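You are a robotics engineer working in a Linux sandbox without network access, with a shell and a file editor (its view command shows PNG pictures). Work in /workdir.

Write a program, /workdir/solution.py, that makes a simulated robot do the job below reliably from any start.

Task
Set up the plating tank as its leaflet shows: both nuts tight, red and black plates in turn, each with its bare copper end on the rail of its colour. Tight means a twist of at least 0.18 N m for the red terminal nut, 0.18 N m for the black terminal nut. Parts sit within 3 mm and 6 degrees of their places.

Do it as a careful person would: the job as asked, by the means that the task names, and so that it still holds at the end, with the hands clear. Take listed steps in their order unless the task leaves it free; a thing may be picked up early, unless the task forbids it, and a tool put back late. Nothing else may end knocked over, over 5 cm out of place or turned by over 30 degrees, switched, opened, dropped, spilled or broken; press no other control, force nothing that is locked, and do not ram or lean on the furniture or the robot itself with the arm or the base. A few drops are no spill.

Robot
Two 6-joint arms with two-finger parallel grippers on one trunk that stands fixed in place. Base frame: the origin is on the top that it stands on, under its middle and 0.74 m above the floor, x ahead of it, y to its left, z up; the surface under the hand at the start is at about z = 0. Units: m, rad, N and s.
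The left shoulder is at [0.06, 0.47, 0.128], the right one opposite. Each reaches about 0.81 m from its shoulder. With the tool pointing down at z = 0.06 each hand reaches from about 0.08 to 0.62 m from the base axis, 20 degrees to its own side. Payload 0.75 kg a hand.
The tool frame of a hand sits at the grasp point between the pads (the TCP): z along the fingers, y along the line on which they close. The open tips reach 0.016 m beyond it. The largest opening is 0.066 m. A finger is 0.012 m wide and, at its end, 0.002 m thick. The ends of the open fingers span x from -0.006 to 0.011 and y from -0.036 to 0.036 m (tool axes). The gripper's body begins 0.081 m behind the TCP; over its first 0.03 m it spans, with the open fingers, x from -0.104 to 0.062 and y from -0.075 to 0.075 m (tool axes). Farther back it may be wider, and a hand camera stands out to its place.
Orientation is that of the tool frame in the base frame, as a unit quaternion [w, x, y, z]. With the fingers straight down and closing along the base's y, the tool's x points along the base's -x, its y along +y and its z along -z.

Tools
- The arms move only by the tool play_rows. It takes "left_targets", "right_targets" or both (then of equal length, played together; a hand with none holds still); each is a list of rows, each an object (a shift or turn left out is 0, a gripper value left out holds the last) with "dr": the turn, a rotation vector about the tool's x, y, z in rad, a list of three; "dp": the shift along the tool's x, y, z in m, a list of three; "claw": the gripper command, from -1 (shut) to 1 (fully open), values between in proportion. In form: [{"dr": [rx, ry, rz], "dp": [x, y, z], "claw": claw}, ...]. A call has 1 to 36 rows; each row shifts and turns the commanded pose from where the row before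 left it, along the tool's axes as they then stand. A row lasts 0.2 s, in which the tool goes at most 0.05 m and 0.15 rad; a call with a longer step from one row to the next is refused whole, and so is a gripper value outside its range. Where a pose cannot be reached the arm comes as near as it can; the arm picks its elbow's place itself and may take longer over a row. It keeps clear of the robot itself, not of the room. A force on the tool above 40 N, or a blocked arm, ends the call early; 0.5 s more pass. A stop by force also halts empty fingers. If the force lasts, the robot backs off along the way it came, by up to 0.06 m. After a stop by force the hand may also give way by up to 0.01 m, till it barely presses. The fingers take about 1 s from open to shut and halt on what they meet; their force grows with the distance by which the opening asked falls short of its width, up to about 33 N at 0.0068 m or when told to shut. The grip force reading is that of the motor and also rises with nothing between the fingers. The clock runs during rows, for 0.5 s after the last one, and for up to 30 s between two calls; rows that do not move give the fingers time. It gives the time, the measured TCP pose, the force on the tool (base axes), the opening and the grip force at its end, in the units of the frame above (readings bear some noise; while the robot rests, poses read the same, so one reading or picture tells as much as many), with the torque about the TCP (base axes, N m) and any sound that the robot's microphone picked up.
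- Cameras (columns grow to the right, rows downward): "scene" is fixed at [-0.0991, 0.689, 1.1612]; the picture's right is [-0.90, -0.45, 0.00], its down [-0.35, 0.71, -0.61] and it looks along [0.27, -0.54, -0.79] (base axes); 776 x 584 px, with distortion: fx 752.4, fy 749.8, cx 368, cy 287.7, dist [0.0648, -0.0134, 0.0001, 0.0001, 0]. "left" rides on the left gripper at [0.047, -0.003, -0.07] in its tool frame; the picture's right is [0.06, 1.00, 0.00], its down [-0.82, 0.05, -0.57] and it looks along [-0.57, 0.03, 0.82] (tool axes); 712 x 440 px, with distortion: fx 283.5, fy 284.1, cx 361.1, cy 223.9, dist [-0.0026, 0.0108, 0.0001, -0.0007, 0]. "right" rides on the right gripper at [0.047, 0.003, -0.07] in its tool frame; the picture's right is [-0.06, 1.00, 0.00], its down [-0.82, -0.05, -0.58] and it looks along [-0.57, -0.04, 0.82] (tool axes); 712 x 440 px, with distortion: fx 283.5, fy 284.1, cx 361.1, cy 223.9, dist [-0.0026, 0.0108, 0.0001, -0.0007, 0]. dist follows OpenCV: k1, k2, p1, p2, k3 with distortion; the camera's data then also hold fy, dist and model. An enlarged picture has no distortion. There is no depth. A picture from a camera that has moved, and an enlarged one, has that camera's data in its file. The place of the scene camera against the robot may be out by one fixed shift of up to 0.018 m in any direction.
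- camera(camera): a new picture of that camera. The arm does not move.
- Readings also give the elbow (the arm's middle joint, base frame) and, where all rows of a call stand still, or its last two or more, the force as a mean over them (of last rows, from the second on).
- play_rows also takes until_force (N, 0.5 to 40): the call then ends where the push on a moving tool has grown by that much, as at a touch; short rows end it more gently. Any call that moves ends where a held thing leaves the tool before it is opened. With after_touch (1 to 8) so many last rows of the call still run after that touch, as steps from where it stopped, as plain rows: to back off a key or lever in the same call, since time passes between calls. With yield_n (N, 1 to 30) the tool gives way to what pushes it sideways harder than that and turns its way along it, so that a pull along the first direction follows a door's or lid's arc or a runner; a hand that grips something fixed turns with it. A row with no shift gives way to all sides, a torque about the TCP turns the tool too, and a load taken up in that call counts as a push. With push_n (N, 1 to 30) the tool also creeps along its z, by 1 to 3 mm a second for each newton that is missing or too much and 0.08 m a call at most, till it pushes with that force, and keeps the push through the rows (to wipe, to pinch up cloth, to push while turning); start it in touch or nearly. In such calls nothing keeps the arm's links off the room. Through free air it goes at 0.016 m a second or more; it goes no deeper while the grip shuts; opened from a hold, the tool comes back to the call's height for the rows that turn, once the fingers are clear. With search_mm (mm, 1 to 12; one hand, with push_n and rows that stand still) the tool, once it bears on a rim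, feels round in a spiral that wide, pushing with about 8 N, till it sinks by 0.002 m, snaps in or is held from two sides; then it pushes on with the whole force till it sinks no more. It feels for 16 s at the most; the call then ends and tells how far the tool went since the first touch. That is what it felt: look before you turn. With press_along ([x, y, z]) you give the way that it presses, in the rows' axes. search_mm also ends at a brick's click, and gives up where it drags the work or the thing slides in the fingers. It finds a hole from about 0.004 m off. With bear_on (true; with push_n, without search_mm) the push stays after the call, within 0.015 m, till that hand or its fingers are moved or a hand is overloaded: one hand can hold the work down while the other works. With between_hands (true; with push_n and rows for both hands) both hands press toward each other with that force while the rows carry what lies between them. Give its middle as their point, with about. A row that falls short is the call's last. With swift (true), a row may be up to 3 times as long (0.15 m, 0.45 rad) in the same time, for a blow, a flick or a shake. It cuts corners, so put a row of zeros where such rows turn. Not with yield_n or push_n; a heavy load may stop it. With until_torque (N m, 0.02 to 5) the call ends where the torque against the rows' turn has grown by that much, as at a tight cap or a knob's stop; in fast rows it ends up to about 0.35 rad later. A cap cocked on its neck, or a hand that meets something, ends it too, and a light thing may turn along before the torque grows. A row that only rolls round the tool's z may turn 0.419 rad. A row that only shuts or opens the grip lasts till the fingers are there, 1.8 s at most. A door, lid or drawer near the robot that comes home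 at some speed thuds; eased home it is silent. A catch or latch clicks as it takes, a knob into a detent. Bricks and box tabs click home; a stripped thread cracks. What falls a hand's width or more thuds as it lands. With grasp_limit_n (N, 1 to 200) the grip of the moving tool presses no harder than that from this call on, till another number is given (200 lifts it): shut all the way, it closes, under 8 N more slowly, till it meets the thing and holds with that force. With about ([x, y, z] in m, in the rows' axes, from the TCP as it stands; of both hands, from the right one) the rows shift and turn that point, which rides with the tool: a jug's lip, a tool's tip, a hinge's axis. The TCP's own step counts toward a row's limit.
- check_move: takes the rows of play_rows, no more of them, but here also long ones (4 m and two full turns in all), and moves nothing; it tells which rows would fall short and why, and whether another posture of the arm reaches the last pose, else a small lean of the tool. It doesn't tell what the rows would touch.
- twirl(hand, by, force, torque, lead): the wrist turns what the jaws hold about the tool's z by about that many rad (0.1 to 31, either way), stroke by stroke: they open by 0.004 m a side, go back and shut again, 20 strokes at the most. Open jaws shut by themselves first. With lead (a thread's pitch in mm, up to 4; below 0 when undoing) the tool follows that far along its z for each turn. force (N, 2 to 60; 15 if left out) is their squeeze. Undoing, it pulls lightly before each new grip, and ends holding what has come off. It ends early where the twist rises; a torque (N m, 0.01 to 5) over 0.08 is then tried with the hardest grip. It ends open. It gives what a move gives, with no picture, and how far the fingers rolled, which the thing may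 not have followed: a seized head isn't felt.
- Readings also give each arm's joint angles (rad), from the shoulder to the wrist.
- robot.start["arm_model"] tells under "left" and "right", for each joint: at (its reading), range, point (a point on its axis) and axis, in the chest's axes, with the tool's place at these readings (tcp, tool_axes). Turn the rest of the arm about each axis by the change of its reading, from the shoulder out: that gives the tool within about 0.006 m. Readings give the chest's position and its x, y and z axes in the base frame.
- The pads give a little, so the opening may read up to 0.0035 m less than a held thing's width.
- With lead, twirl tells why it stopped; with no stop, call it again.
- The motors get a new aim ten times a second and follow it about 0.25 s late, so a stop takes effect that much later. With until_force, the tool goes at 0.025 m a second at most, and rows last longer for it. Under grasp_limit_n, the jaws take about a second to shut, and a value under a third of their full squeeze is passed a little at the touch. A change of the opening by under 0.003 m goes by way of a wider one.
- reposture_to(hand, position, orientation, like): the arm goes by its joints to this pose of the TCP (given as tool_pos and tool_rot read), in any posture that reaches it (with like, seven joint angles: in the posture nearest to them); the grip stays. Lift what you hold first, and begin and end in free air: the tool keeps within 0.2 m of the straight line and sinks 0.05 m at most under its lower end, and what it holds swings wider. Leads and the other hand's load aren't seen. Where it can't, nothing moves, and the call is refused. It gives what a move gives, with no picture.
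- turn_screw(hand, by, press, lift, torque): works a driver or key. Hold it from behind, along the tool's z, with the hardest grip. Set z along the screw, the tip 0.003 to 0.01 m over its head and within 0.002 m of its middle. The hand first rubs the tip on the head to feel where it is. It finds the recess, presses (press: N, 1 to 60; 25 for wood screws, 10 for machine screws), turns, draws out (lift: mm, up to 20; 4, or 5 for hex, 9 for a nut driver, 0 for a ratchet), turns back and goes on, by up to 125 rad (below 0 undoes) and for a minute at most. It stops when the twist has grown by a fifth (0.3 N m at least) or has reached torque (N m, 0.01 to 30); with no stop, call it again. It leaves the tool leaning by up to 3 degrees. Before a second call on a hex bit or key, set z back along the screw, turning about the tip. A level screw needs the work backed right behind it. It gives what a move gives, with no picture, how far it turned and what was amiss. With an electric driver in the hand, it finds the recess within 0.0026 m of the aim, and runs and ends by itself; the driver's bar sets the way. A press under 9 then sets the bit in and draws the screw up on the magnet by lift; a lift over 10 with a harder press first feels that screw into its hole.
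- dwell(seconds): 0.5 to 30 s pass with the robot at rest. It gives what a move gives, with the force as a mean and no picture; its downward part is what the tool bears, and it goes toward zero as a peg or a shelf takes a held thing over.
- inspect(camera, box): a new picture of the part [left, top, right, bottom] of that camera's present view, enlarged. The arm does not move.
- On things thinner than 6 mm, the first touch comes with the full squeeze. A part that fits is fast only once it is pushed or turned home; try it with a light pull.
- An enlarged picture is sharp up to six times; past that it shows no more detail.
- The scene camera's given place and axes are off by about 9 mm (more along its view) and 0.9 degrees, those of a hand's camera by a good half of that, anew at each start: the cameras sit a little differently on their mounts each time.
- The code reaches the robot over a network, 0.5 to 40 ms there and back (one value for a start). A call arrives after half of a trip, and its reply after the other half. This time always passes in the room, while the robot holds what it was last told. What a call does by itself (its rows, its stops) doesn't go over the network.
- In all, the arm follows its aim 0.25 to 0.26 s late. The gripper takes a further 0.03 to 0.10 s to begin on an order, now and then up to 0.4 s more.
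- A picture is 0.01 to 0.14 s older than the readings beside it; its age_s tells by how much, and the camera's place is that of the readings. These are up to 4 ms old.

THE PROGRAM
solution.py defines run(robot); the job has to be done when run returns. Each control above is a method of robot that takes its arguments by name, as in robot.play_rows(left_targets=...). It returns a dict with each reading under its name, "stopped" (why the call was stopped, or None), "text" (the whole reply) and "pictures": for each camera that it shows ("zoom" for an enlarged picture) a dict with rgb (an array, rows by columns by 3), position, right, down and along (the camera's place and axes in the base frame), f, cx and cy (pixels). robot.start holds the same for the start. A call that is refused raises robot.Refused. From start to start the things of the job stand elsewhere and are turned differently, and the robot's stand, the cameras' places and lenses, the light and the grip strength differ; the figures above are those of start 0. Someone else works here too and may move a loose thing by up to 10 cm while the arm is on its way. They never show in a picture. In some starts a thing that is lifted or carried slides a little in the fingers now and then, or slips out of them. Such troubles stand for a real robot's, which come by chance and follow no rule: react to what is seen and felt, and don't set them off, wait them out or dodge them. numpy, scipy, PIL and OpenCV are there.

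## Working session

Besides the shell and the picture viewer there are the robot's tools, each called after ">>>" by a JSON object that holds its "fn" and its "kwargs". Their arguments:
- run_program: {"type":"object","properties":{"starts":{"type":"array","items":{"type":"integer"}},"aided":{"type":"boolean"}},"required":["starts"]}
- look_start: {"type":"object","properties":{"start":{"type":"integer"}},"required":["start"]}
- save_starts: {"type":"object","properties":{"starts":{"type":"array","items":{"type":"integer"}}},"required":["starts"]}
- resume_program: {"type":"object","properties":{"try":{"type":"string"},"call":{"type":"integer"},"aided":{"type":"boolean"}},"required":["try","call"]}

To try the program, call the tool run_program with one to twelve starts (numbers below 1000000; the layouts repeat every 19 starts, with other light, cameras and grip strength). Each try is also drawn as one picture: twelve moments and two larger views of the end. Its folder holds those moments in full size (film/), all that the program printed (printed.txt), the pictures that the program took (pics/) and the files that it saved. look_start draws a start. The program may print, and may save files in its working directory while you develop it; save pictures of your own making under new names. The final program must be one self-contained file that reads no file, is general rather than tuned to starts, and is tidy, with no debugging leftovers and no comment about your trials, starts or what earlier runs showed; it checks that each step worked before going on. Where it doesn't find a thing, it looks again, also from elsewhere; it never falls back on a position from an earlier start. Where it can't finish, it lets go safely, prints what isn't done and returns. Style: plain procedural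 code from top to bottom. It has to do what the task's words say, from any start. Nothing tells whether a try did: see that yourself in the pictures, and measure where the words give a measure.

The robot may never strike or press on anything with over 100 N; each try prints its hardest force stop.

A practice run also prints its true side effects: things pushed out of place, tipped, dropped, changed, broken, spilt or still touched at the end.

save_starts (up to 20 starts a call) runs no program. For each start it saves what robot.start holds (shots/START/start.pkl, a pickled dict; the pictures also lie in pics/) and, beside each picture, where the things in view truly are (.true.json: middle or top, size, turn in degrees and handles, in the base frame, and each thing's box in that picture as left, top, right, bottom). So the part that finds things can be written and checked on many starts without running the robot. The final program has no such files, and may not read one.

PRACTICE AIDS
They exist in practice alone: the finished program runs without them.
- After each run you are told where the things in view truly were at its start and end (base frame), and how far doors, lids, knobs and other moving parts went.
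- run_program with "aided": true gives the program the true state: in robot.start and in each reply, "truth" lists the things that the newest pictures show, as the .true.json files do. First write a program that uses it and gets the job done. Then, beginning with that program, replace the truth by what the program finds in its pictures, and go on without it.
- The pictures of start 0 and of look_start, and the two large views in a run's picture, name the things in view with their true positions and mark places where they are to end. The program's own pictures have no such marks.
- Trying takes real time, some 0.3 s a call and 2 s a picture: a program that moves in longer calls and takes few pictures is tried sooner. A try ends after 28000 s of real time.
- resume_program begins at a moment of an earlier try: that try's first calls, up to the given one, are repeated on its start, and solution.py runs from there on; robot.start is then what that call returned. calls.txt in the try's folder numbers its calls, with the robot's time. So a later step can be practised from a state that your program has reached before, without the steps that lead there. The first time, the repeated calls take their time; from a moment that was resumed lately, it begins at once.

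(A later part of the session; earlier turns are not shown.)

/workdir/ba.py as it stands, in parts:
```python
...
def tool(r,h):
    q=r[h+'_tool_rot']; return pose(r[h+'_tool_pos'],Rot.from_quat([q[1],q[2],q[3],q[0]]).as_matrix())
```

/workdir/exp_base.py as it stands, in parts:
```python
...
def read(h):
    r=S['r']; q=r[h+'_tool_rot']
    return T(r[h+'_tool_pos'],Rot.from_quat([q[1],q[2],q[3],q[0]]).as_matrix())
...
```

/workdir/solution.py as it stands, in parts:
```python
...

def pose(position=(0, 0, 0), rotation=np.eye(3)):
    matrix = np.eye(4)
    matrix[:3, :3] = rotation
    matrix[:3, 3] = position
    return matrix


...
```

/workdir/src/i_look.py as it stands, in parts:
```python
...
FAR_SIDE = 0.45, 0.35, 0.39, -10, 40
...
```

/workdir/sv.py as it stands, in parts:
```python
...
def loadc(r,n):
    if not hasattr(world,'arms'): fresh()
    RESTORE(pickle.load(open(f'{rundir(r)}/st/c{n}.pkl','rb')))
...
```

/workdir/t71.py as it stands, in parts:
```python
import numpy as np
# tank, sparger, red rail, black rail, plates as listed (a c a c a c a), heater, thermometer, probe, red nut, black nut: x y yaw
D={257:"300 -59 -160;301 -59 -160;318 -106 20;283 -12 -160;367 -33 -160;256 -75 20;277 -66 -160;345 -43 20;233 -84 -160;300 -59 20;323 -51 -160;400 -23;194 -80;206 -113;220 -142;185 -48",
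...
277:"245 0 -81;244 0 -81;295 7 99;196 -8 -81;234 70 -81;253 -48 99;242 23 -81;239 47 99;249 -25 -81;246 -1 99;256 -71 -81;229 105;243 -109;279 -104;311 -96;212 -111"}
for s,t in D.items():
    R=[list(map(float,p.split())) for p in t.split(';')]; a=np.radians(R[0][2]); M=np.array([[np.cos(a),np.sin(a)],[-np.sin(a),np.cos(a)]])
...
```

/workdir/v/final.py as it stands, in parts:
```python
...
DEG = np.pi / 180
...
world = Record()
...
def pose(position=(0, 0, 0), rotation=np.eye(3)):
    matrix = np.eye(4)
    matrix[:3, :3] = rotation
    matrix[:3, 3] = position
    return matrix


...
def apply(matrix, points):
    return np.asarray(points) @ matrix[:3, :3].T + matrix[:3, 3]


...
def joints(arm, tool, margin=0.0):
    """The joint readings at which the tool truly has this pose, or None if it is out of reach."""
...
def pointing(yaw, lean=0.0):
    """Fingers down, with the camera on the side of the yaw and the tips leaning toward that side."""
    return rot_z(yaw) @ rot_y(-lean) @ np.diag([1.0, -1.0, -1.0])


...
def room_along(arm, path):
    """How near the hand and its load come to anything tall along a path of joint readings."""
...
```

```bash
cd /workdir; export OMP_NUM_THREADS=1 OPENBLAS_NUM_THREADS=1; sed -i 's/^FAR_SIDE = .*/FAR_SIDE = 0.48, 0.4, 0.39, -35, 38/' src/i_look.py; python - <<'E'
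from sv import *
loadc('runs/047_start241',247)
for arm in world.arms:
    x,y,z,yaw,lean=FAR_SIDE; R=pointing(yaw*arm.side*DEG,lean*DEG); tool=pose([x,y*arm.side,z]-R@arm.eye[:3,3],R); q=joints(arm,tool,0.1)
    P=apply(inv(tool@arm.eye),np.array([(.643,.216,0),(.66,.1,0),(.62,.5,0),(.7,.45,0),(.58,.15,0)])*[1,arm.side,1])
    print(q,tool[:3,3],room_along(arm,[q]),(P[:,:2]/P[:,2:]*426+[363,336]).round().tolist()); assert q is not None
E
python final.py; cp solution.py final_v4.py; diff final_v3.py solution.py
```

```text
[ 0.0362 -0.1139  1.5674  0.3599  1.1251  2.5145] [0.4834 0.3903 0.311 ] 0.03 [[421.0, 112.0], [513.0, 38.0], [172.0, 287.0], [175.0, 185.0], [514.0, 133.0]]
[-0.0003 -0.1077  1.5795  0.4363  1.112   2.4868] [ 0.4882 -0.3948  0.3048] 0.03 [[309.0, 107.0], [219.0, 32.0], [556.0, 287.0], [555.0, 185.0], [216.0, 127.0]]
unused top ['run']
twice set()
1973 lines
1222a1223
> FAR_SIDE = 0.48, 0.4, 0.39, -35, 38
1300a1302,1304
>     for arm in world.arms:
>         if any(thing.grasps and thing.pose is None for thing in world.things):
>             find_things([view_from(arm, FAR_SIDE, shake)])
```

>>> {"fn": "run_program", "kwargs": {"starts": [279,294,295,296,297,298,299,300,301,302,303]}}

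```text
start 279: the program ran to its end; ended at 1646 s after 1160 calls; force stops 0; side effects: none; picture: runs/052_start279/film.png
truly, at the start (base frame, m): plating tank middle [0.352, -0.048, 0.054], turned 163.0 degrees; air sparger middle [0.319, 0.217, 0.069], turned 0.0 degrees; red bus rail middle [0.304, 0.329, 0.023], turned -12.0 degrees; black bus rail middle [0.307, 0.413, 0.007], turned -165.0 degrees; anode plate middle [0.347, -0.24, 0.062], turned -120.0 degrees; cathode plate middle [0.283, -0.351, 0.062], turned -120.0 degrees; anode plate middle [0.331, -0.268, 0.062], turned -120.0 degrees; cathode plate middle [0.267, -0.379, 0.062], turned -120.0 degrees; anode plate middle [0.315, -0.296, 0.062], turned -120.0 degrees; cathode plate middle [0.251, -0.407, 0.062], turned -120.0 degrees; anode plate middle [0.299, -0.324, 0.062], turned -120.0 degrees; immersion heater middle [0.395, 0.145, 0.053], turned -90.0 degrees; stem thermometer middle [0.34, 0.145, 0.053], turned -90.0 degrees; reference probe middle [0.29, 0.145, 0.053], turned -90.0 degrees; red terminal nut middle [0.55, 0.251, 0.009], turned 179.0 degrees; black terminal nut middle [0.465, 0.363, 0.009], turned 76.0 degrees
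truly, at the end (base frame, m): plating tank middle [0.352, -0.046, 0.054], turned 163.0 degrees; air sparger middle [0.353, -0.047, 0.077], turned 163.0 degrees; red bus rail middle [0.337, -0.094, 0.103], turned 163.0 degrees; black bus rail middle [0.367, 0.001, 0.103], turned -17.0 degrees; anode plate middle [0.421, -0.067, 0.081], turned 163.0 degrees; cathode plate middle [0.398, -0.061, 0.081], turned -17.0 degrees; anode plate middle [0.375, -0.054, 0.081], turned 163.0 degrees; cathode plate middle [0.306, -0.032, 0.081], turned -17.0 degrees; anode plate middle [0.329, -0.04, 0.081], turned 163.0 degrees; cathode plate middle [0.352, -0.046, 0.081], turned -17.0 degrees; anode plate middle [0.283, -0.026, 0.081], turned 162.0 degrees; immersion heater middle [0.454, -0.079, 0.081], turned 175.0 degrees; stem thermometer middle [0.255, 0.003, 0.081], turned -48.0 degrees; reference probe middle [0.245, -0.032, 0.081], turned 144.0 degrees; red terminal nut middle [0.238, -0.063, 0.109], turned -126.0 degrees; black terminal nut middle [0.268, 0.033, 0.109], turned 44.0 degrees
Trouble: the sparger is not where it was.
The tank is set up.

start 294: the program ran to its end; ended at 2036 s after 1579 calls; force stops 0; side effects: none; picture: runs/052_start294/film.png
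truly, at the start (base frame, m): plating tank middle [0.362, 0.05, 0.054], turned 105.0 degrees; air sparger middle [0.319, 0.317, 0.069], turned 0.0 degrees; red bus rail middle [0.381, 0.492, 0.007], turned 11.0 degrees; black bus rail middle [0.388, 0.409, 0.023], turned 164.0 degrees; anode plate middle [0.239, -0.14, 0.062], turned -85.0 degrees; cathode plate middle [0.251, -0.268, 0.062], turned -85.0 degrees; anode plate middle [0.242, -0.172, 0.062], turned -85.0 degrees; cathode plate middle [0.254, -0.3, 0.062], turned -85.0 degrees; anode plate middle [0.245, -0.204, 0.062], turned -85.0 degrees; cathode plate middle [0.257, -0.331, 0.062], turned -85.0 degrees; anode plate middle [0.248, -0.236, 0.062], turned -85.0 degrees; immersion heater middle [0.395, 0.245, 0.053], turned -90.0 degrees; stem thermometer middle [0.34, 0.245, 0.053], turned -90.0 degrees; reference probe middle [0.29, 0.245, 0.053], turned -90.0 degrees; red terminal nut middle [0.492, 0.068, 0.009], turned 36.0 degrees; black terminal nut middle [0.213, 0.157, 0.009], turned 29.0 degrees
truly, at the end (base frame, m): plating tank middle [0.361, 0.051, 0.054], turned 105.0 degrees; air sparger middle [0.362, 0.051, 0.077], turned 105.0 degrees; red bus rail middle [0.313, 0.038, 0.103], turned 106.0 degrees; black bus rail middle [0.409, 0.064, 0.103], turned -75.0 degrees; anode plate middle [0.342, 0.12, 0.081], turned 105.0 degrees; cathode plate middle [0.363, 0.052, 0.081], turned -74.0 degrees; anode plate middle [0.369, 0.029, 0.081], turned 105.0 degrees; cathode plate middle [0.375, 0.006, 0.081], turned -75.0 degrees; anode plate middle [0.381, -0.018, 0.081], turned 105.0 degrees; cathode plate middle [0.349, 0.097, 0.081], turned -75.0 degrees; anode plate middle [0.355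, 0.075, 0.081], turned 105.0 degrees; immersion heater middle [0.389, -0.052, 0.081], turned -38.0 degrees; stem thermometer middle [0.35, 0.159, 0.081], turned 34.0 degrees; reference probe middle [0.316, 0.149, 0.081], turned -164.0 degrees; red terminal nut middle [0.285, 0.138, 0.109], turned -113.0 degrees; black terminal nut middle [0.382, 0.165, 0.109], turned 108.0 degrees
Trouble: the sparger is 13.0 mm and 8 degrees off its place.
Trouble: the sparger has slid in the fingers.
Trouble: the black nut is not where it was.
Trouble: the black nut has not caught the thread.
Trouble: the red nut has slid in the fingers.
The tank is set up.

start 295: the program ran to its end; ended at 1846 s after 1331 calls; force stops 0; side effects: none; picture: runs/052_start295/film.png
truly, at the start (base frame, m): plating tank middle [0.3, -0.058, 0.054], turned -160.0 degrees; air sparger middle [0.319, 0.217, 0.069], turned 0.0 degrees; red bus rail middle [0.392, 0.328, 0.023], turned 173.0 degrees; black bus rail middle [0.33, 0.391, 0.007], turned 176.0 degrees; anode plate middle [0.318, -0.244, 0.062], turned -89.0 degrees; cathode plate middle [0.32, -0.372, 0.062], turned -89.0 degrees; anode plate middle [0.318, -0.276, 0.062], turned -89.0 degrees; cathode plate middle [0.321, -0.404, 0.062], turned -89.0 degrees; anode plate middle [0.319, -0.308, 0.062], turned -89.0 degrees; cathode plate middle [0.321, -0.436, 0.062], turned -89.0 degrees; anode plate middle [0.319, -0.34, 0.062], turned -89.0 degrees; immersion heater middle [0.395, 0.145, 0.053], turned -90.0 degrees; stem thermometer middle [0.34, 0.145, 0.053], turned -90.0 degrees; reference probe middle [0.29, 0.145, 0.053], turned -90.0 degrees; red terminal nut middle [0.473, 0.038, 0.009],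 turned -89.0 degrees; black terminal nut middle [0.171, 0.103, 0.009], turned -15.0 degrees
truly, at the end (base frame, m): plating tank middle [0.299, -0.058, 0.054], turned -161.0 degrees; air sparger middle [0.3, -0.058, 0.077], turned -160.0 degrees; red bus rail middle [0.316, -0.105, 0.103], turned -160.0 degrees; black bus rail middle [0.283, -0.011, 0.103], turned 20.0 degrees; anode plate middle [0.368, -0.034, 0.081], turned -160.0 degrees; cathode plate middle [0.3, -0.058, 0.081], turned 20.0 degrees; anode plate middle [0.277, -0.066, 0.081], turned -160.0 degrees; cathode plate middle [0.345, -0.041, 0.081], turned 20.0 degrees; anode plate middle [0.231, -0.082, 0.081], turned -161.0 degrees; cathode plate middle [0.254, -0.074, 0.081], turned 20.0 degrees; anode plate middle [0.322, -0.05, 0.081], turned -160.0 degrees; immersion heater middle [0.4, -0.023, 0.081], turned -150.0 degrees; stem thermometer middle [0.192, -0.077, 0.081], turned 4.0 degrees; reference probe middle [0.205, -0.111, 0.081], turned 159.0 degrees; red terminal nut middle [0.218, -0.14, 0.109], turned 4.0 degrees; black terminal nut middle [0.184, -0.045, 0.109], turned -95.0 degrees
Trouble: the sparger is not where it was.
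Trouble: the red plate 4 has slid in the fingers.
The tank is set up.

start 296: the program ran to its end; ended at 1830 s after 1302 calls; force stops 0; side effects: none; picture: runs/052_start296/film.png
truly, at the start (base frame, m): plating tank middle [0.244, 0.0, 0.054], turned -82.0 degrees; air sparger middle [0.265, 0.27, 0.069], turned -1.0 degrees; red bus rail middle [0.317, 0.484, 0.011], turned 81.0 degrees; black bus rail middle [0.431, 0.335, 0.017], turned 0.0 degrees; anode plate middle [0.272, -0.184, 0.062], turned -100.0 degrees; cathode plate middle [0.25, -0.31, 0.062], turned -100.0 degrees; anode plate middle [0.267, -0.216, 0.062], turned -100.0 degrees; cathode plate middle [0.245, -0.342, 0.062], turned -100.0 degrees; anode plate middle [0.261, -0.247, 0.062], turned -100.0 degrees; cathode plate middle [0.239, -0.373, 0.062], turned -100.0 degrees; anode plate middle [0.256, -0.279, 0.062], turned -100.0 degrees; immersion heater middle [0.339, 0.196, 0.053], turned -91.0 degrees; stem thermometer middle [0.285, 0.197, 0.053], turned -91.0 degrees; reference probe middle [0.235, 0.198, 0.053], turned -91.0 degrees; red terminal nut middle [0.462, 0.283, 0.013], turned 89.0 degrees; black terminal nut middle [0.391, -0.141, 0.009], turned -124.0 degrees
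truly, at the end (base frame, m): plating tank middle [0.239, -0.007, 0.054], turned -84.0 degrees; air sparger middle [0.239, -0.006, 0.077], turned -84.0 degrees; red bus rail middle [0.289, -0.001, 0.103], turned 97.0 degrees; black bus rail middle [0.19, -0.013, 0.103], turned 96.0 degrees; anode plate middle [0.231, 0.065, 0.081], turned -83.0 degrees; cathode plate middle [0.245, -0.055, 0.081], turned 97.0 degrees; anode plate middle [0.237, 0.017, 0.081], turned -83.0 degrees; cathode plate middle [0.234, 0.04, 0.081], turned 97.0 degrees; anode plate middle [0.242, -0.031, 0.081], turned -83.0 degrees; cathode plate middle [0.24, -0.006, 0.081], turned 97.0 degrees; anode plate middle [0.247, -0.078, 0.081], turned -83.0 degrees; immersion heater middle [0.228, 0.099, 0.081], turned 176.0 degrees; stem thermometer middle [0.234, -0.115, 0.081], turned -29.0 degrees; reference probe middle [0.27, -0.111, 0.081], turned -15.0 degrees; red terminal nut middle [0.301, -0.104, 0.109], turned -69.0 degrees; black terminal nut middle [0.201, -0.116, 0.109], turned 72.0 degrees
Trouble: the sparger has slid in the fingers.
Trouble: the right arm was stopped (stopped in row 1 (right hand): the held thing left the tool; the commanded pose is now the measured one).
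The tank is set up.

start 297: the program ran to its end; ended at 1784 s after 1289 calls; force stops 0; side effects: none; picture: runs/052_start297/film.png
truly, at the start (base frame, m): plating tank middle [0.264, -0.03, 0.054], turned -91.0 degrees; air sparger middle [0.269, 0.217, 0.069], turned 0.0 degrees; red bus rail middle [0.268, 0.413, 0.012], turned -116.0 degrees; black bus rail middle [0.305, 0.287, 0.023], turned 0.0 degrees; anode plate middle [0.311, -0.245, 0.062], turned -97.0 degrees; cathode plate middle [0.296, -0.372, 0.062], turned -97.0 degrees; anode plate middle [0.307, -0.277, 0.062], turned -97.0 degrees; cathode plate middle [0.292, -0.404, 0.062], turned -97.0 degrees; anode plate middle [0.303, -0.308, 0.062], turned -97.0 degrees; cathode plate middle [0.288, -0.436, 0.062], turned -97.0 degrees; anode plate middle [0.299, -0.34, 0.062], turned -97.0 degrees; immersion heater middle [0.345, 0.145, 0.053], turned -90.0 degrees; stem thermometer middle [0.29, 0.145, 0.053], turned -90.0 degrees; reference probe middle [0.24, 0.145, 0.053], turned -90.0 degrees; black terminal nut middle [0.146, -0.02, 0.009], turned -13.0 degrees; rail board middle [0.305, 0.235, 0.024], turned -90.0 degrees
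truly, at the end (base frame, m): plating tank middle [0.264, -0.03, 0.054], turned -92.0 degrees; air sparger middle [0.264, -0.03, 0.077], turned -91.0 degrees; red bus rail middle [0.314, -0.031, 0.103], turned -92.0 degrees; black bus rail middle [0.214, -0.029, 0.103], turned 88.0 degrees; anode plate middle [0.266, 0.042, 0.081], turned -92.0 degrees; cathode plate middle [0.266, 0.018, 0.081], turned 88.0 degrees; anode plate middle [0.264, -0.006, 0.081], turned -92.0 degrees; cathode plate middle [0.263, -0.078, 0.081], turned 88.0 degrees; anode plate middle [0.263, -0.055, 0.081], turned -92.0 degrees; cathode plate middle [0.264, -0.03, 0.081], turned 88.0 degrees; anode plate middle [0.262, -0.102, 0.081], turned -92.0 degrees; immersion heater middle [0.266, 0.076, 0.081], turned 176.0 degrees; stem thermometer middle [0.242, -0.136, 0.081], turned -33.0 degrees; reference probe middle [0.279, -0.137, 0.081], turned -161.0 degrees; red terminal nut middle [0.311, -0.136, 0.109], turned -102.0 degrees; black terminal nut middle [0.211, -0.133, 0.109], turned 30.0 degrees
Trouble: the sparger is 2.9 mm and 2 degrees off its place.
Trouble: the black nut is not where it was.
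The tank is set up.

start 298: the program ran to its end; ended at 1917 s after 1375 calls; force stops 0; side effects: none; picture: runs/052_start298/film.png
truly, at the start (base frame, m): plating tank middle [0.352, -0.048, 0.054], turned 163.0 degrees; air sparger middle [0.319, 0.217, 0.069], turned 0.0 degrees; red bus rail middle [0.304, 0.329, 0.023], turned -12.0 degrees; black bus rail middle [0.307, 0.413, 0.007], turned -165.0 degrees; anode plate middle [0.347, -0.24, 0.062], turned -120.0 degrees; cathode plate middle [0.283, -0.351, 0.062], turned -120.0 degrees; anode plate middle [0.331, -0.268, 0.062], turned -120.0 degrees; cathode plate middle [0.267, -0.379, 0.062], turned -120.0 degrees; anode plate middle [0.315, -0.296, 0.062], turned -120.0 degrees; cathode plate middle [0.251, -0.407, 0.062], turned -120.0 degrees; anode plate middle [0.299, -0.323, 0.062], turned -120.0 degrees; immersion heater middle [0.395, 0.145, 0.053], turned -90.0 degrees; stem thermometer middle [0.34, 0.145, 0.053], turned -90.0 degrees; reference probe middle [0.29, 0.145, 0.053], turned -90.0 degrees; red terminal nut middle [0.55, 0.252, 0.009], turned 179.0 degrees; black terminal nut middle [0.465, 0.363, 0.009], turned 76.0 degrees
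truly, at the end (base frame, m): plating tank middle [0.349, -0.051, 0.054], turned 166.0 degrees; air sparger middle [0.352, -0.05, 0.077], turned 165.0 degrees; red bus rail middle [0.337, -0.1, 0.103], turned 166.0 degrees; black bus rail middle [0.362, -0.003, 0.103], turned -14.0 degrees; anode plate middle [0.42, -0.069, 0.081], turned 166.0 degrees; cathode plate middle [0.396, -0.063, 0.081], turned -14.0 degrees; anode plate middle [0.373, -0.057, 0.081], turned 166.0 degrees; cathode plate middle [0.35, -0.051, 0.081], turned -14.0 degrees; anode plate middle [0.327, -0.045, 0.081], turned 166.0 degrees; cathode plate middle [0.303, -0.04, 0.081], turned -14.0 degrees; anode plate middle [0.28, -0.033, 0.081], turned 166.0 degrees; immersion heater middle [0.453, -0.078, 0.081], turned -178.0 degrees; stem thermometer middle [0.25, -0.008, 0.081], turned -89.0 degrees; reference probe middle [0.241, -0.042, 0.081], turned 132.0 degrees; red terminal nut middle [0.236, -0.074, 0.109], turned 41.0 degrees; black terminal nut middle [0.261, 0.023, 0.109], turned 99.0 degrees
Trouble: the sparger has slid in the fingers.
Trouble: the sparger has slid in the fingers.
Trouble: the red nut does not show in the fingers as it should.
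Trouble: the right arm was stopped (stopped in row 3 (right hand): the held thing left the tool; the commanded pose is now the measured one).
The tank is set up.

start 299: the program ran to its end; ended at 1659 s after 1194 calls; force stops 0; side effects: none; picture: runs/052_start299/film.png
truly, at the start (base frame, m): plating tank middle [0.26, 0.008, 0.054], turned -154.0 degrees; air sparger middle [0.269, 0.267, 0.069], turned 0.0 degrees; red bus rail middle [0.295, 0.456, 0.007], turned -13.0 degrees; black bus rail middle [0.305, 0.337, 0.023], turned 0.0 degrees; anode plate middle [0.27, -0.187, 0.062], turned -84.0 degrees; cathode plate middle [0.284, -0.314, 0.062], turned -84.0 degrees; anode plate middle [0.273, -0.219, 0.062], turned -84.0 degrees; cathode plate middle [0.288, -0.346, 0.062], turned -84.0 degrees; anode plate middle [0.277, -0.25, 0.062], turned -84.0 degrees; cathode plate middle [0.291, -0.378, 0.062], turned -84.0 degrees; anode plate middle [0.28, -0.282, 0.062], turned -84.0 degrees; immersion heater middle [0.345, 0.195, 0.053], turned -90.0 degrees; stem thermometer middle [0.29, 0.195, 0.053], turned -90.0 degrees; reference probe middle [0.24, 0.195, 0.053], turned -90.0 degrees; black terminal nut middle [0.304, 0.153, 0.009], turned -174.0 degrees; rail board middle [0.305, 0.285, 0.024], turned -90.0 degrees
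truly, at the end (base frame, m): plating tank middle [0.26, 0.006, 0.054], turned -153.0 degrees; air sparger middle [0.26, 0.006, 0.077], turned -153.0 degrees; red bus rail middle [0.283, -0.039, 0.103], turned 27.0 degrees; black bus rail middle [0.238, 0.051, 0.103], turned 27.0 degrees; anode plate middle [0.325, 0.038, 0.081], turned -153.0 degrees; cathode plate middle [0.261, 0.006, 0.081], turned 27.0 degrees; anode plate middle [0.282, 0.018, 0.081], turned -153.0 degrees; cathode plate middle [0.304, 0.028, 0.081], turned 26.0 degrees; anode plate middle [0.239, -0.004, 0.081], turned -153.0 degrees; cathode plate middle [0.217, -0.015, 0.081], turned 27.0 degrees; anode plate middle [0.196, -0.026, 0.081], turned -153.0 degrees; immersion heater middle [0.355, 0.054, 0.081], turned -66.0 degrees; stem thermometer middle [0.156, -0.026, 0.081], turned 95.0 degrees; reference probe middle [0.173, -0.059, 0.081], turned 61.0 degrees; red terminal nut middle [0.19, -0.085, 0.109], turned 131.0 degrees; black terminal nut middle [0.145, 0.004, 0.109], turned -19.0 degrees
The tank is set up.

start 300: the program ran to its end; ended at 2095 s after 1336 calls; force stops 0; side effects: none; picture: runs/052_start300/film.png
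truly, at the start (base frame, m): plating tank middle [0.314, 0.002, 0.054], turned -164.0 degrees; air sparger middle [0.233, 0.254, 0.069], turned -1.0 degrees; red bus rail middle [0.483, 0.345, 0.016], turned 16.0 degrees; black bus rail middle [0.334, 0.466, 0.007], turned -160.0 degrees; anode plate middle [0.381, -0.171, 0.062], turned -102.0 degrees; cathode plate middle [0.355, -0.296, 0.062], turned -102.0 degrees; anode plate middle [0.374, -0.202, 0.062], turned -102.0 degrees; cathode plate middle [0.348, -0.327, 0.062], turned -102.0 degrees; anode plate middle [0.368, -0.233, 0.062], turned -102.0 degrees; cathode plate middle [0.342, -0.359, 0.062], turned -102.0 degrees; anode plate middle [0.361, -0.265, 0.062], turned -102.0 degrees; immersion heater middle [0.392, 0.18, 0.053], turned -88.0 degrees; stem thermometer middle [0.337, 0.179, 0.053], turned -88.0 degrees; reference probe middle [0.287, 0.177, 0.053], turned -88.0 degrees; red terminal nut middle [0.513, 0.237, 0.009], turned 127.0 degrees; black terminal nut middle [0.486, 0.056, 0.009], turned -91.0 degrees
truly, at the end (base frame, m): plating tank middle [0.311, 0.0, 0.054], turned -163.0 degrees; air sparger middle [0.311, 0.0, 0.077], turned -163.0 degrees; red bus rail middle [0.326, -0.048, 0.103], turned -163.0 degrees; black bus rail middle [0.297, 0.047, 0.103], turned 17.0 degrees; anode plate middle [0.335, 0.008, 0.081], turned -163.0 degrees; cathode plate middle [0.358, 0.015, 0.081], turned 17.0 degrees; anode plate middle [0.381, 0.021, 0.081], turned -163.0 degrees; cathode plate middle [0.266, -0.014, 0.081], turned 17.0 degrees; anode plate middle [0.243, -0.021, 0.081], turned -163.0 degrees; cathode plate middle [0.311, 0.0, 0.081], turned 17.0 degrees; anode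 plate middle [0.289, -0.007, 0.081], turned -163.0 degrees; immersion heater middle [0.413, 0.031, 0.081], turned 33.0 degrees; stem thermometer middle [0.204, -0.015, 0.081], turned 173.0 degrees; reference probe middle [0.214, -0.049, 0.081], turned -176.0 degrees; red terminal nut middle [0.226, -0.079, 0.109], turned -121.0 degrees; black terminal nut middle [0.197, 0.017, 0.109], turned -108.0 degrees
Trouble: the red nut is not where it was.
Trouble: the right arm was stopped (stopped in row 3 (right hand): the held thing left the tool; the commanded pose is now the measured one).
The tank is set up.

start 301: the program ran to its end; ended at 1550 s after 1176 calls; force stops 0; side effects: none; picture: runs/052_start301/film.png
truly, at the start (base frame, m): plating tank middle [0.244, -0.101, 0.054], turned -167.0 degrees; air sparger middle [0.264, 0.213, 0.069], turned 0.0 degrees; red bus rail middle [0.358, 0.417, 0.007], turned 153.0 degrees; black bus rail middle [0.3, 0.283, 0.023], turned 0.0 degrees; anode plate middle [0.27, -0.234, 0.062], turned -88.0 degrees; cathode plate middle [0.275, -0.362, 0.062], turned -88.0 degrees; anode plate middle [0.271, -0.266, 0.062], turned -88.0 degrees; cathode plate middle [0.276, -0.394, 0.062], turned -88.0 degrees; anode plate middle [0.272, -0.298, 0.062], turned -88.0 degrees; cathode plate middle [0.277, -0.426, 0.062], turned -88.0 degrees; anode plate middle [0.273, -0.33, 0.062], turned -88.0 degrees; immersion heater middle [0.34, 0.141, 0.053], turned -90.0 degrees; stem thermometer middle [0.284, 0.141, 0.053], turned -90.0 degrees; reference probe middle [0.235, 0.141, 0.053], turned -90.0 degrees; red terminal nut middle [0.345, 0.068, 0.009], turned 78.0 degrees; black terminal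 nut middle [0.165, 0.023, 0.009], turned -93.0 degrees
truly, at the end (base frame, m): plating tank middle [0.243, -0.107, 0.054], turned -165.0 degrees; air sparger middle [0.245, -0.106, 0.077], turned -165.0 degrees; red bus rail middle [0.257, -0.155, 0.103], turned -165.0 degrees; black bus rail middle [0.231, -0.059, 0.103], turned -165.0 degrees; anode plate middle [0.174, -0.124, 0.081], turned -165.0 degrees; cathode plate middle [0.29, -0.094, 0.081], turned 15.0 degrees; anode plate middle [0.267, -0.101, 0.081], turned -165.0 degrees; cathode plate middle [0.197, -0.12, 0.081], turned 15.0 degrees; anode plate middle [0.221, -0.113, 0.081], turned -165.0 degrees; cathode plate middle [0.244, -0.107, 0.081], turned 15.0 degrees; anode plate middle [0.313, -0.089, 0.081], turned -165.0 degrees; immersion heater middle [0.347, -0.08, 0.081], turned -151.0 degrees; stem thermometer middle [0.136, -0.117, 0.081], turned -41.0 degrees; reference probe middle [0.145, -0.151, 0.081], turned 137.0 degrees; red terminal nut middle [0.156, -0.182, 0.109], turned -18.0 degrees; black terminal nut middle [0.13, -0.085, 0.109], turned -93.0 degrees
The tank is set up.

start 302: the program ran to its end; ended at 1793 s after 1353 calls; force stops 0; side effects: none; picture: runs/052_start302/film.png
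truly, at the start (base frame, m): plating tank middle [0.326, -0.108, 0.054], turned 178.0 degrees; air sparger middle [0.319, 0.167, 0.069], turned 0.0 degrees; red bus rail middle [0.33, 0.377, 0.007], turned -1.0 degrees; black bus rail middle [0.353, 0.323, 0.007], turned -174.0 degrees; anode plate middle [0.343, -0.29, 0.062], turned -88.0 degrees; cathode plate middle [0.348, -0.418, 0.062], turned -88.0 degrees; anode plate middle [0.344, -0.322, 0.062], turned -88.0 degrees; cathode plate middle [0.349, -0.45, 0.062], turned -88.0 degrees; anode plate middle [0.345, -0.354, 0.062], turned -88.0 degrees; cathode plate middle [0.35, -0.482, 0.062], turned -88.0 degrees; anode plate middle [0.346, -0.386, 0.062], turned -88.0 degrees; immersion heater middle [0.395, 0.095, 0.053], turned -90.0 degrees; stem thermometer middle [0.34, 0.095, 0.053], turned -90.0 degrees; reference probe middle [0.29, 0.095, 0.053], turned -90.0 degrees; red terminal nut middle [0.221, 0.083, 0.017], turned 101.0 degrees; black terminal nut middle [0.491, 0.183, 0.017], turned 77.0 degrees
truly, at the end (base frame, m): plating tank middle [0.326, -0.109, 0.054], turned 177.0 degrees; air sparger middle [0.326, -0.108, 0.077], turned 178.0 degrees; red bus rail middle [0.324, -0.158, 0.103], turned -3.0 degrees; black bus rail middle [0.328, -0.059, 0.103], turned -3.0 degrees; anode plate middle [0.255, -0.105, 0.081], turned 177.0 degrees; cathode plate middle [0.326, -0.109, 0.081], turned -3.0 degrees; anode plate middle [0.398, -0.112, 0.081], turned 177.0 degrees; cathode plate middle [0.278, -0.107, 0.081], turned -3.0 degrees; anode plate middle [0.303, -0.108, 0.081], turned 177.0 degrees; cathode plate middle [0.374, -0.111, 0.081], turned -3.0 degrees; anode plate middle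 [0.351, -0.11, 0.081], turned 177.0 degrees; immersion heater middle [0.433, -0.114, 0.081], turned -166.0 degrees; stem thermometer middle [0.22, -0.085, 0.081], turned -46.0 degrees; reference probe middle [0.219, -0.121, 0.081], turned 134.0 degrees; red terminal nut middle [0.22, -0.154, 0.109], turned -63.0 degrees; black terminal nut middle [0.224, -0.054, 0.109], turned 106.0 degrees
Trouble: the sparger has slid in the fingers.
Trouble: the red plate 3 has slid in the fingers.
Trouble: the right arm was stopped (stopped in row 12 (right hand): the held thing left the tool; the commanded pose is now the measured one).
The tank is set up.

start 303: the program ran to its end; ended at 1708 s after 1226 calls; force stops 0; side effects: none; picture: runs/052_start303/film.png
truly, at the start (base frame, m): plating tank middle [0.294, -0.12, 0.054], turned 178.0 degrees; air sparger middle [0.314, 0.173, 0.069], turned -1.0 degrees; red bus rail middle [0.351, 0.289, 0.023], turned -1.0 degrees; black bus rail middle [0.284, -0.021, 0.007], turned 2.0 degrees; anode plate middle [0.259, -0.313, 0.062], turned -55.0 degrees; cathode plate middle [0.332, -0.418, 0.062], turned -55.0 degrees; anode plate middle [0.277, -0.339, 0.062], turned -55.0 degrees; cathode plate middle [0.35, -0.444, 0.062], turned -55.0 degrees; anode plate middle [0.295, -0.365, 0.062], turned -55.0 degrees; cathode plate middle [0.369, -0.47, 0.062], turned -55.0 degrees; anode plate middle [0.314, -0.391, 0.062], turned -55.0 degrees; immersion heater middle [0.389, 0.1, 0.053], turned -91.0 degrees; stem thermometer middle [0.334, 0.101, 0.053], turned -91.0 degrees; reference probe middle [0.284, 0.102, 0.053], turned -91.0 degrees; red terminal nut middle [0.514, 0.158, 0.009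], turned -173.0 degrees; black terminal nut middle [0.453, 0.145, 0.017], turned -167.0 degrees
truly, at the end (base frame, m): plating tank middle [0.295, -0.12, 0.054], turned 178.0 degrees; air sparger middle [0.295, -0.12, 0.077], turned 178.0 degrees; red bus rail middle [0.292, -0.169, 0.103], turned -2.0 degrees; black bus rail middle [0.297, -0.07, 0.103], turned 178.0 degrees; anode plate middle [0.223, -0.117, 0.081], turned 178.0 degrees; cathode plate middle [0.295, -0.12, 0.081], turned -2.0 degrees; anode plate middle [0.319, -0.121, 0.081], turned 178.0 degrees; cathode plate middle [0.343, -0.122, 0.081], turned -2.0 degrees; anode plate middle [0.271, -0.118, 0.081], turned 177.0 degrees; cathode plate middle [0.247, -0.118, 0.081], turned -2.0 degrees; anode plate middle [0.367, -0.123, 0.081], turned 178.0 degrees; immersion heater middle [0.401, -0.124, 0.081], turned -170.0 degrees; stem thermometer middle [0.188, -0.097, 0.081], turned -31.0 degrees; reference probe middle [0.187, -0.133, 0.081], turned 112.0 degrees; red terminal nut middle [0.189, -0.166, 0.109], turned 83.0 degrees; black terminal nut middle [0.193, -0.066, 0.109], turned 57.0 degrees
The tank is set up.
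```

```bash
cd /workdir; cmp solution.py runs/052_start303/solution.py && echo same; python - <<'E'
import glob,json
src=open('t71.py').read()
new='''D={279:"352 -46 163;353 -47 163;337 -94 163;367 1 -17;421 -67 163;398 -61 -17;375 -54 163;306 -32 -17;329 -40 163;352 -46 -17;283 -26 162;454 -79;255 3;245 -32;238 -63;268 33",
294:"361 51 105;362 51 105;313 38 106;409 64 -75;342 120 105;363 52 -74;369 29 105;375 6 -75;381 -18 105;349 97 -75;355 75 105;389 -52;350 159;316 149;285 138;382 165",
295:"299 -58 -161;300 -58 -160;316 -105 -160;283 -11 20;368 -34 -160;300 -58 20;277 -66 -160;345 -41 20;231 -82 -161;254 -74 20;322 -50 -160;400 -23;192 -77;205 -111;218 -140;184 -45",
296:"239 -7 -84;239 -6 -84;289 -1 97;190 -13 96;231 65 -83;245 -55 97;237 17 -83;234 40 97;242 -31 -83;240 -6 97;247 -78 -83;228 99;234 -115;270 -111;301 -104;201 -116",
297:"264 -30 -92;264 -30 -91;314 -31 -92;214 -29 88;266 42 -92;266 18 88;264 -6 -92;263 -78 88;263 -55 -92;264 -30 88;262 -102 -92;266 76;242 -136;279 -137;311 -136;211 -133",
298:"349 -51 166;352 -50 165;337 -100 166;362 -3 -14;420 -69 166;396 -63 -14;373 -57 166;350 -51 -14;327 -45 166;303 -40 -14;280 -33 166;453 -78;250 -8;241 -42;236 -74;261 23",
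299:"260 6 -153;260 6 -153;283 -39 27;238 51 27;325 38 -153;261 6 27;282 18 -153;304 28 26;239 -4 -153;217 -15 27;196 -26 -153;355 54;156 -26;173 -59;190 -85;145 4",
300:"311 0 -163;311 0 -163;326 -48 -163;297 47 17;335 8 -163;358 15 17;381 21 -163;266 -14 17;243 -21 -163;311 0 17;289 -7 -163;413 31;204 -15;214 -49;226 -79;197 17",
301:"243 -107 -165;245 -106 -165;257 -155 -165;231 -59 -165;174 -124 -165;290 -94 15;267 -101 -165;197 -120 15;221 -113 -165;244 -107 15;313 -89 -165;347 -80;136 -117;145 -151;156 -182;130 -85",
302:"326 -109 177;326 -108 178;324 -158 -3;328 -59 -3;255 -105 177;326 -109 -3;398 -112 177;278 -107 -3;303 -108 177;374 -111 -3;351 -110 177;433 -114;220 -85;219 -121;220 -154;224 -54",
303:"295 -120 178;295 -120 178;292 -169 -2;297 -70 178;223 -117 178;295 -120 -2;319 -121 178;343 -122 -2;271 -118 177;247 -118 -2;367 -123 178;401 -124;188 -97;187 -133;189 -166;193 -66"}
'''
exec('import numpy as np\n'+new+src[src.index('for s,t in D'):])
far=lambda p: .45<p[0]<.51 and .35<abs(p[1])<.45 and .375<p[2]<.405
print('far views',{d[-3:]:sum(far(json.load(open(p))['position']) for p in glob.glob(d+'/pics/*_zoom.json')) for d in sorted(glob.glob('runs/052_*'))})
E
```

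```text
same
279 worst shift 1.7 mm (part 11), sparger 0.7 mm, worst turn 1
294 worst shift 2.2 mm (part 5), sparger 1.2 mm, worst turn 1
295 worst shift 1.7 mm (part 13), sparger 0.3 mm, worst turn 1
296 worst shift 2.0 mm (part 13), sparger 0.1 mm, worst turn 1
297 worst shift 2.0 mm (part 11), sparger 1.0 mm, worst turn 1
298 worst shift 2.4 mm (part 1), sparger 2.4 mm, worst turn 1
299 worst shift 1.3 mm (part 6), sparger 1.0 mm, worst turn 1
300 worst shift 1.5 mm (part 5), sparger 1.0 mm, worst turn 0
301 worst shift 1.7 mm (part 4), sparger 1.3 mm, worst turn 0
302 worst shift 1.5 mm (part 1), sparger 1.5 mm, worst turn 1
303 worst shift 1.6 mm (part 2), sparger 1.0 mm, worst turn 1
far views {'279': 0, '294': 0, '295': 0, '296': 0, '297': 0, '298': 0, '299': 0, '300': 1, '301': 0, '302': 0, '303': 0}
```

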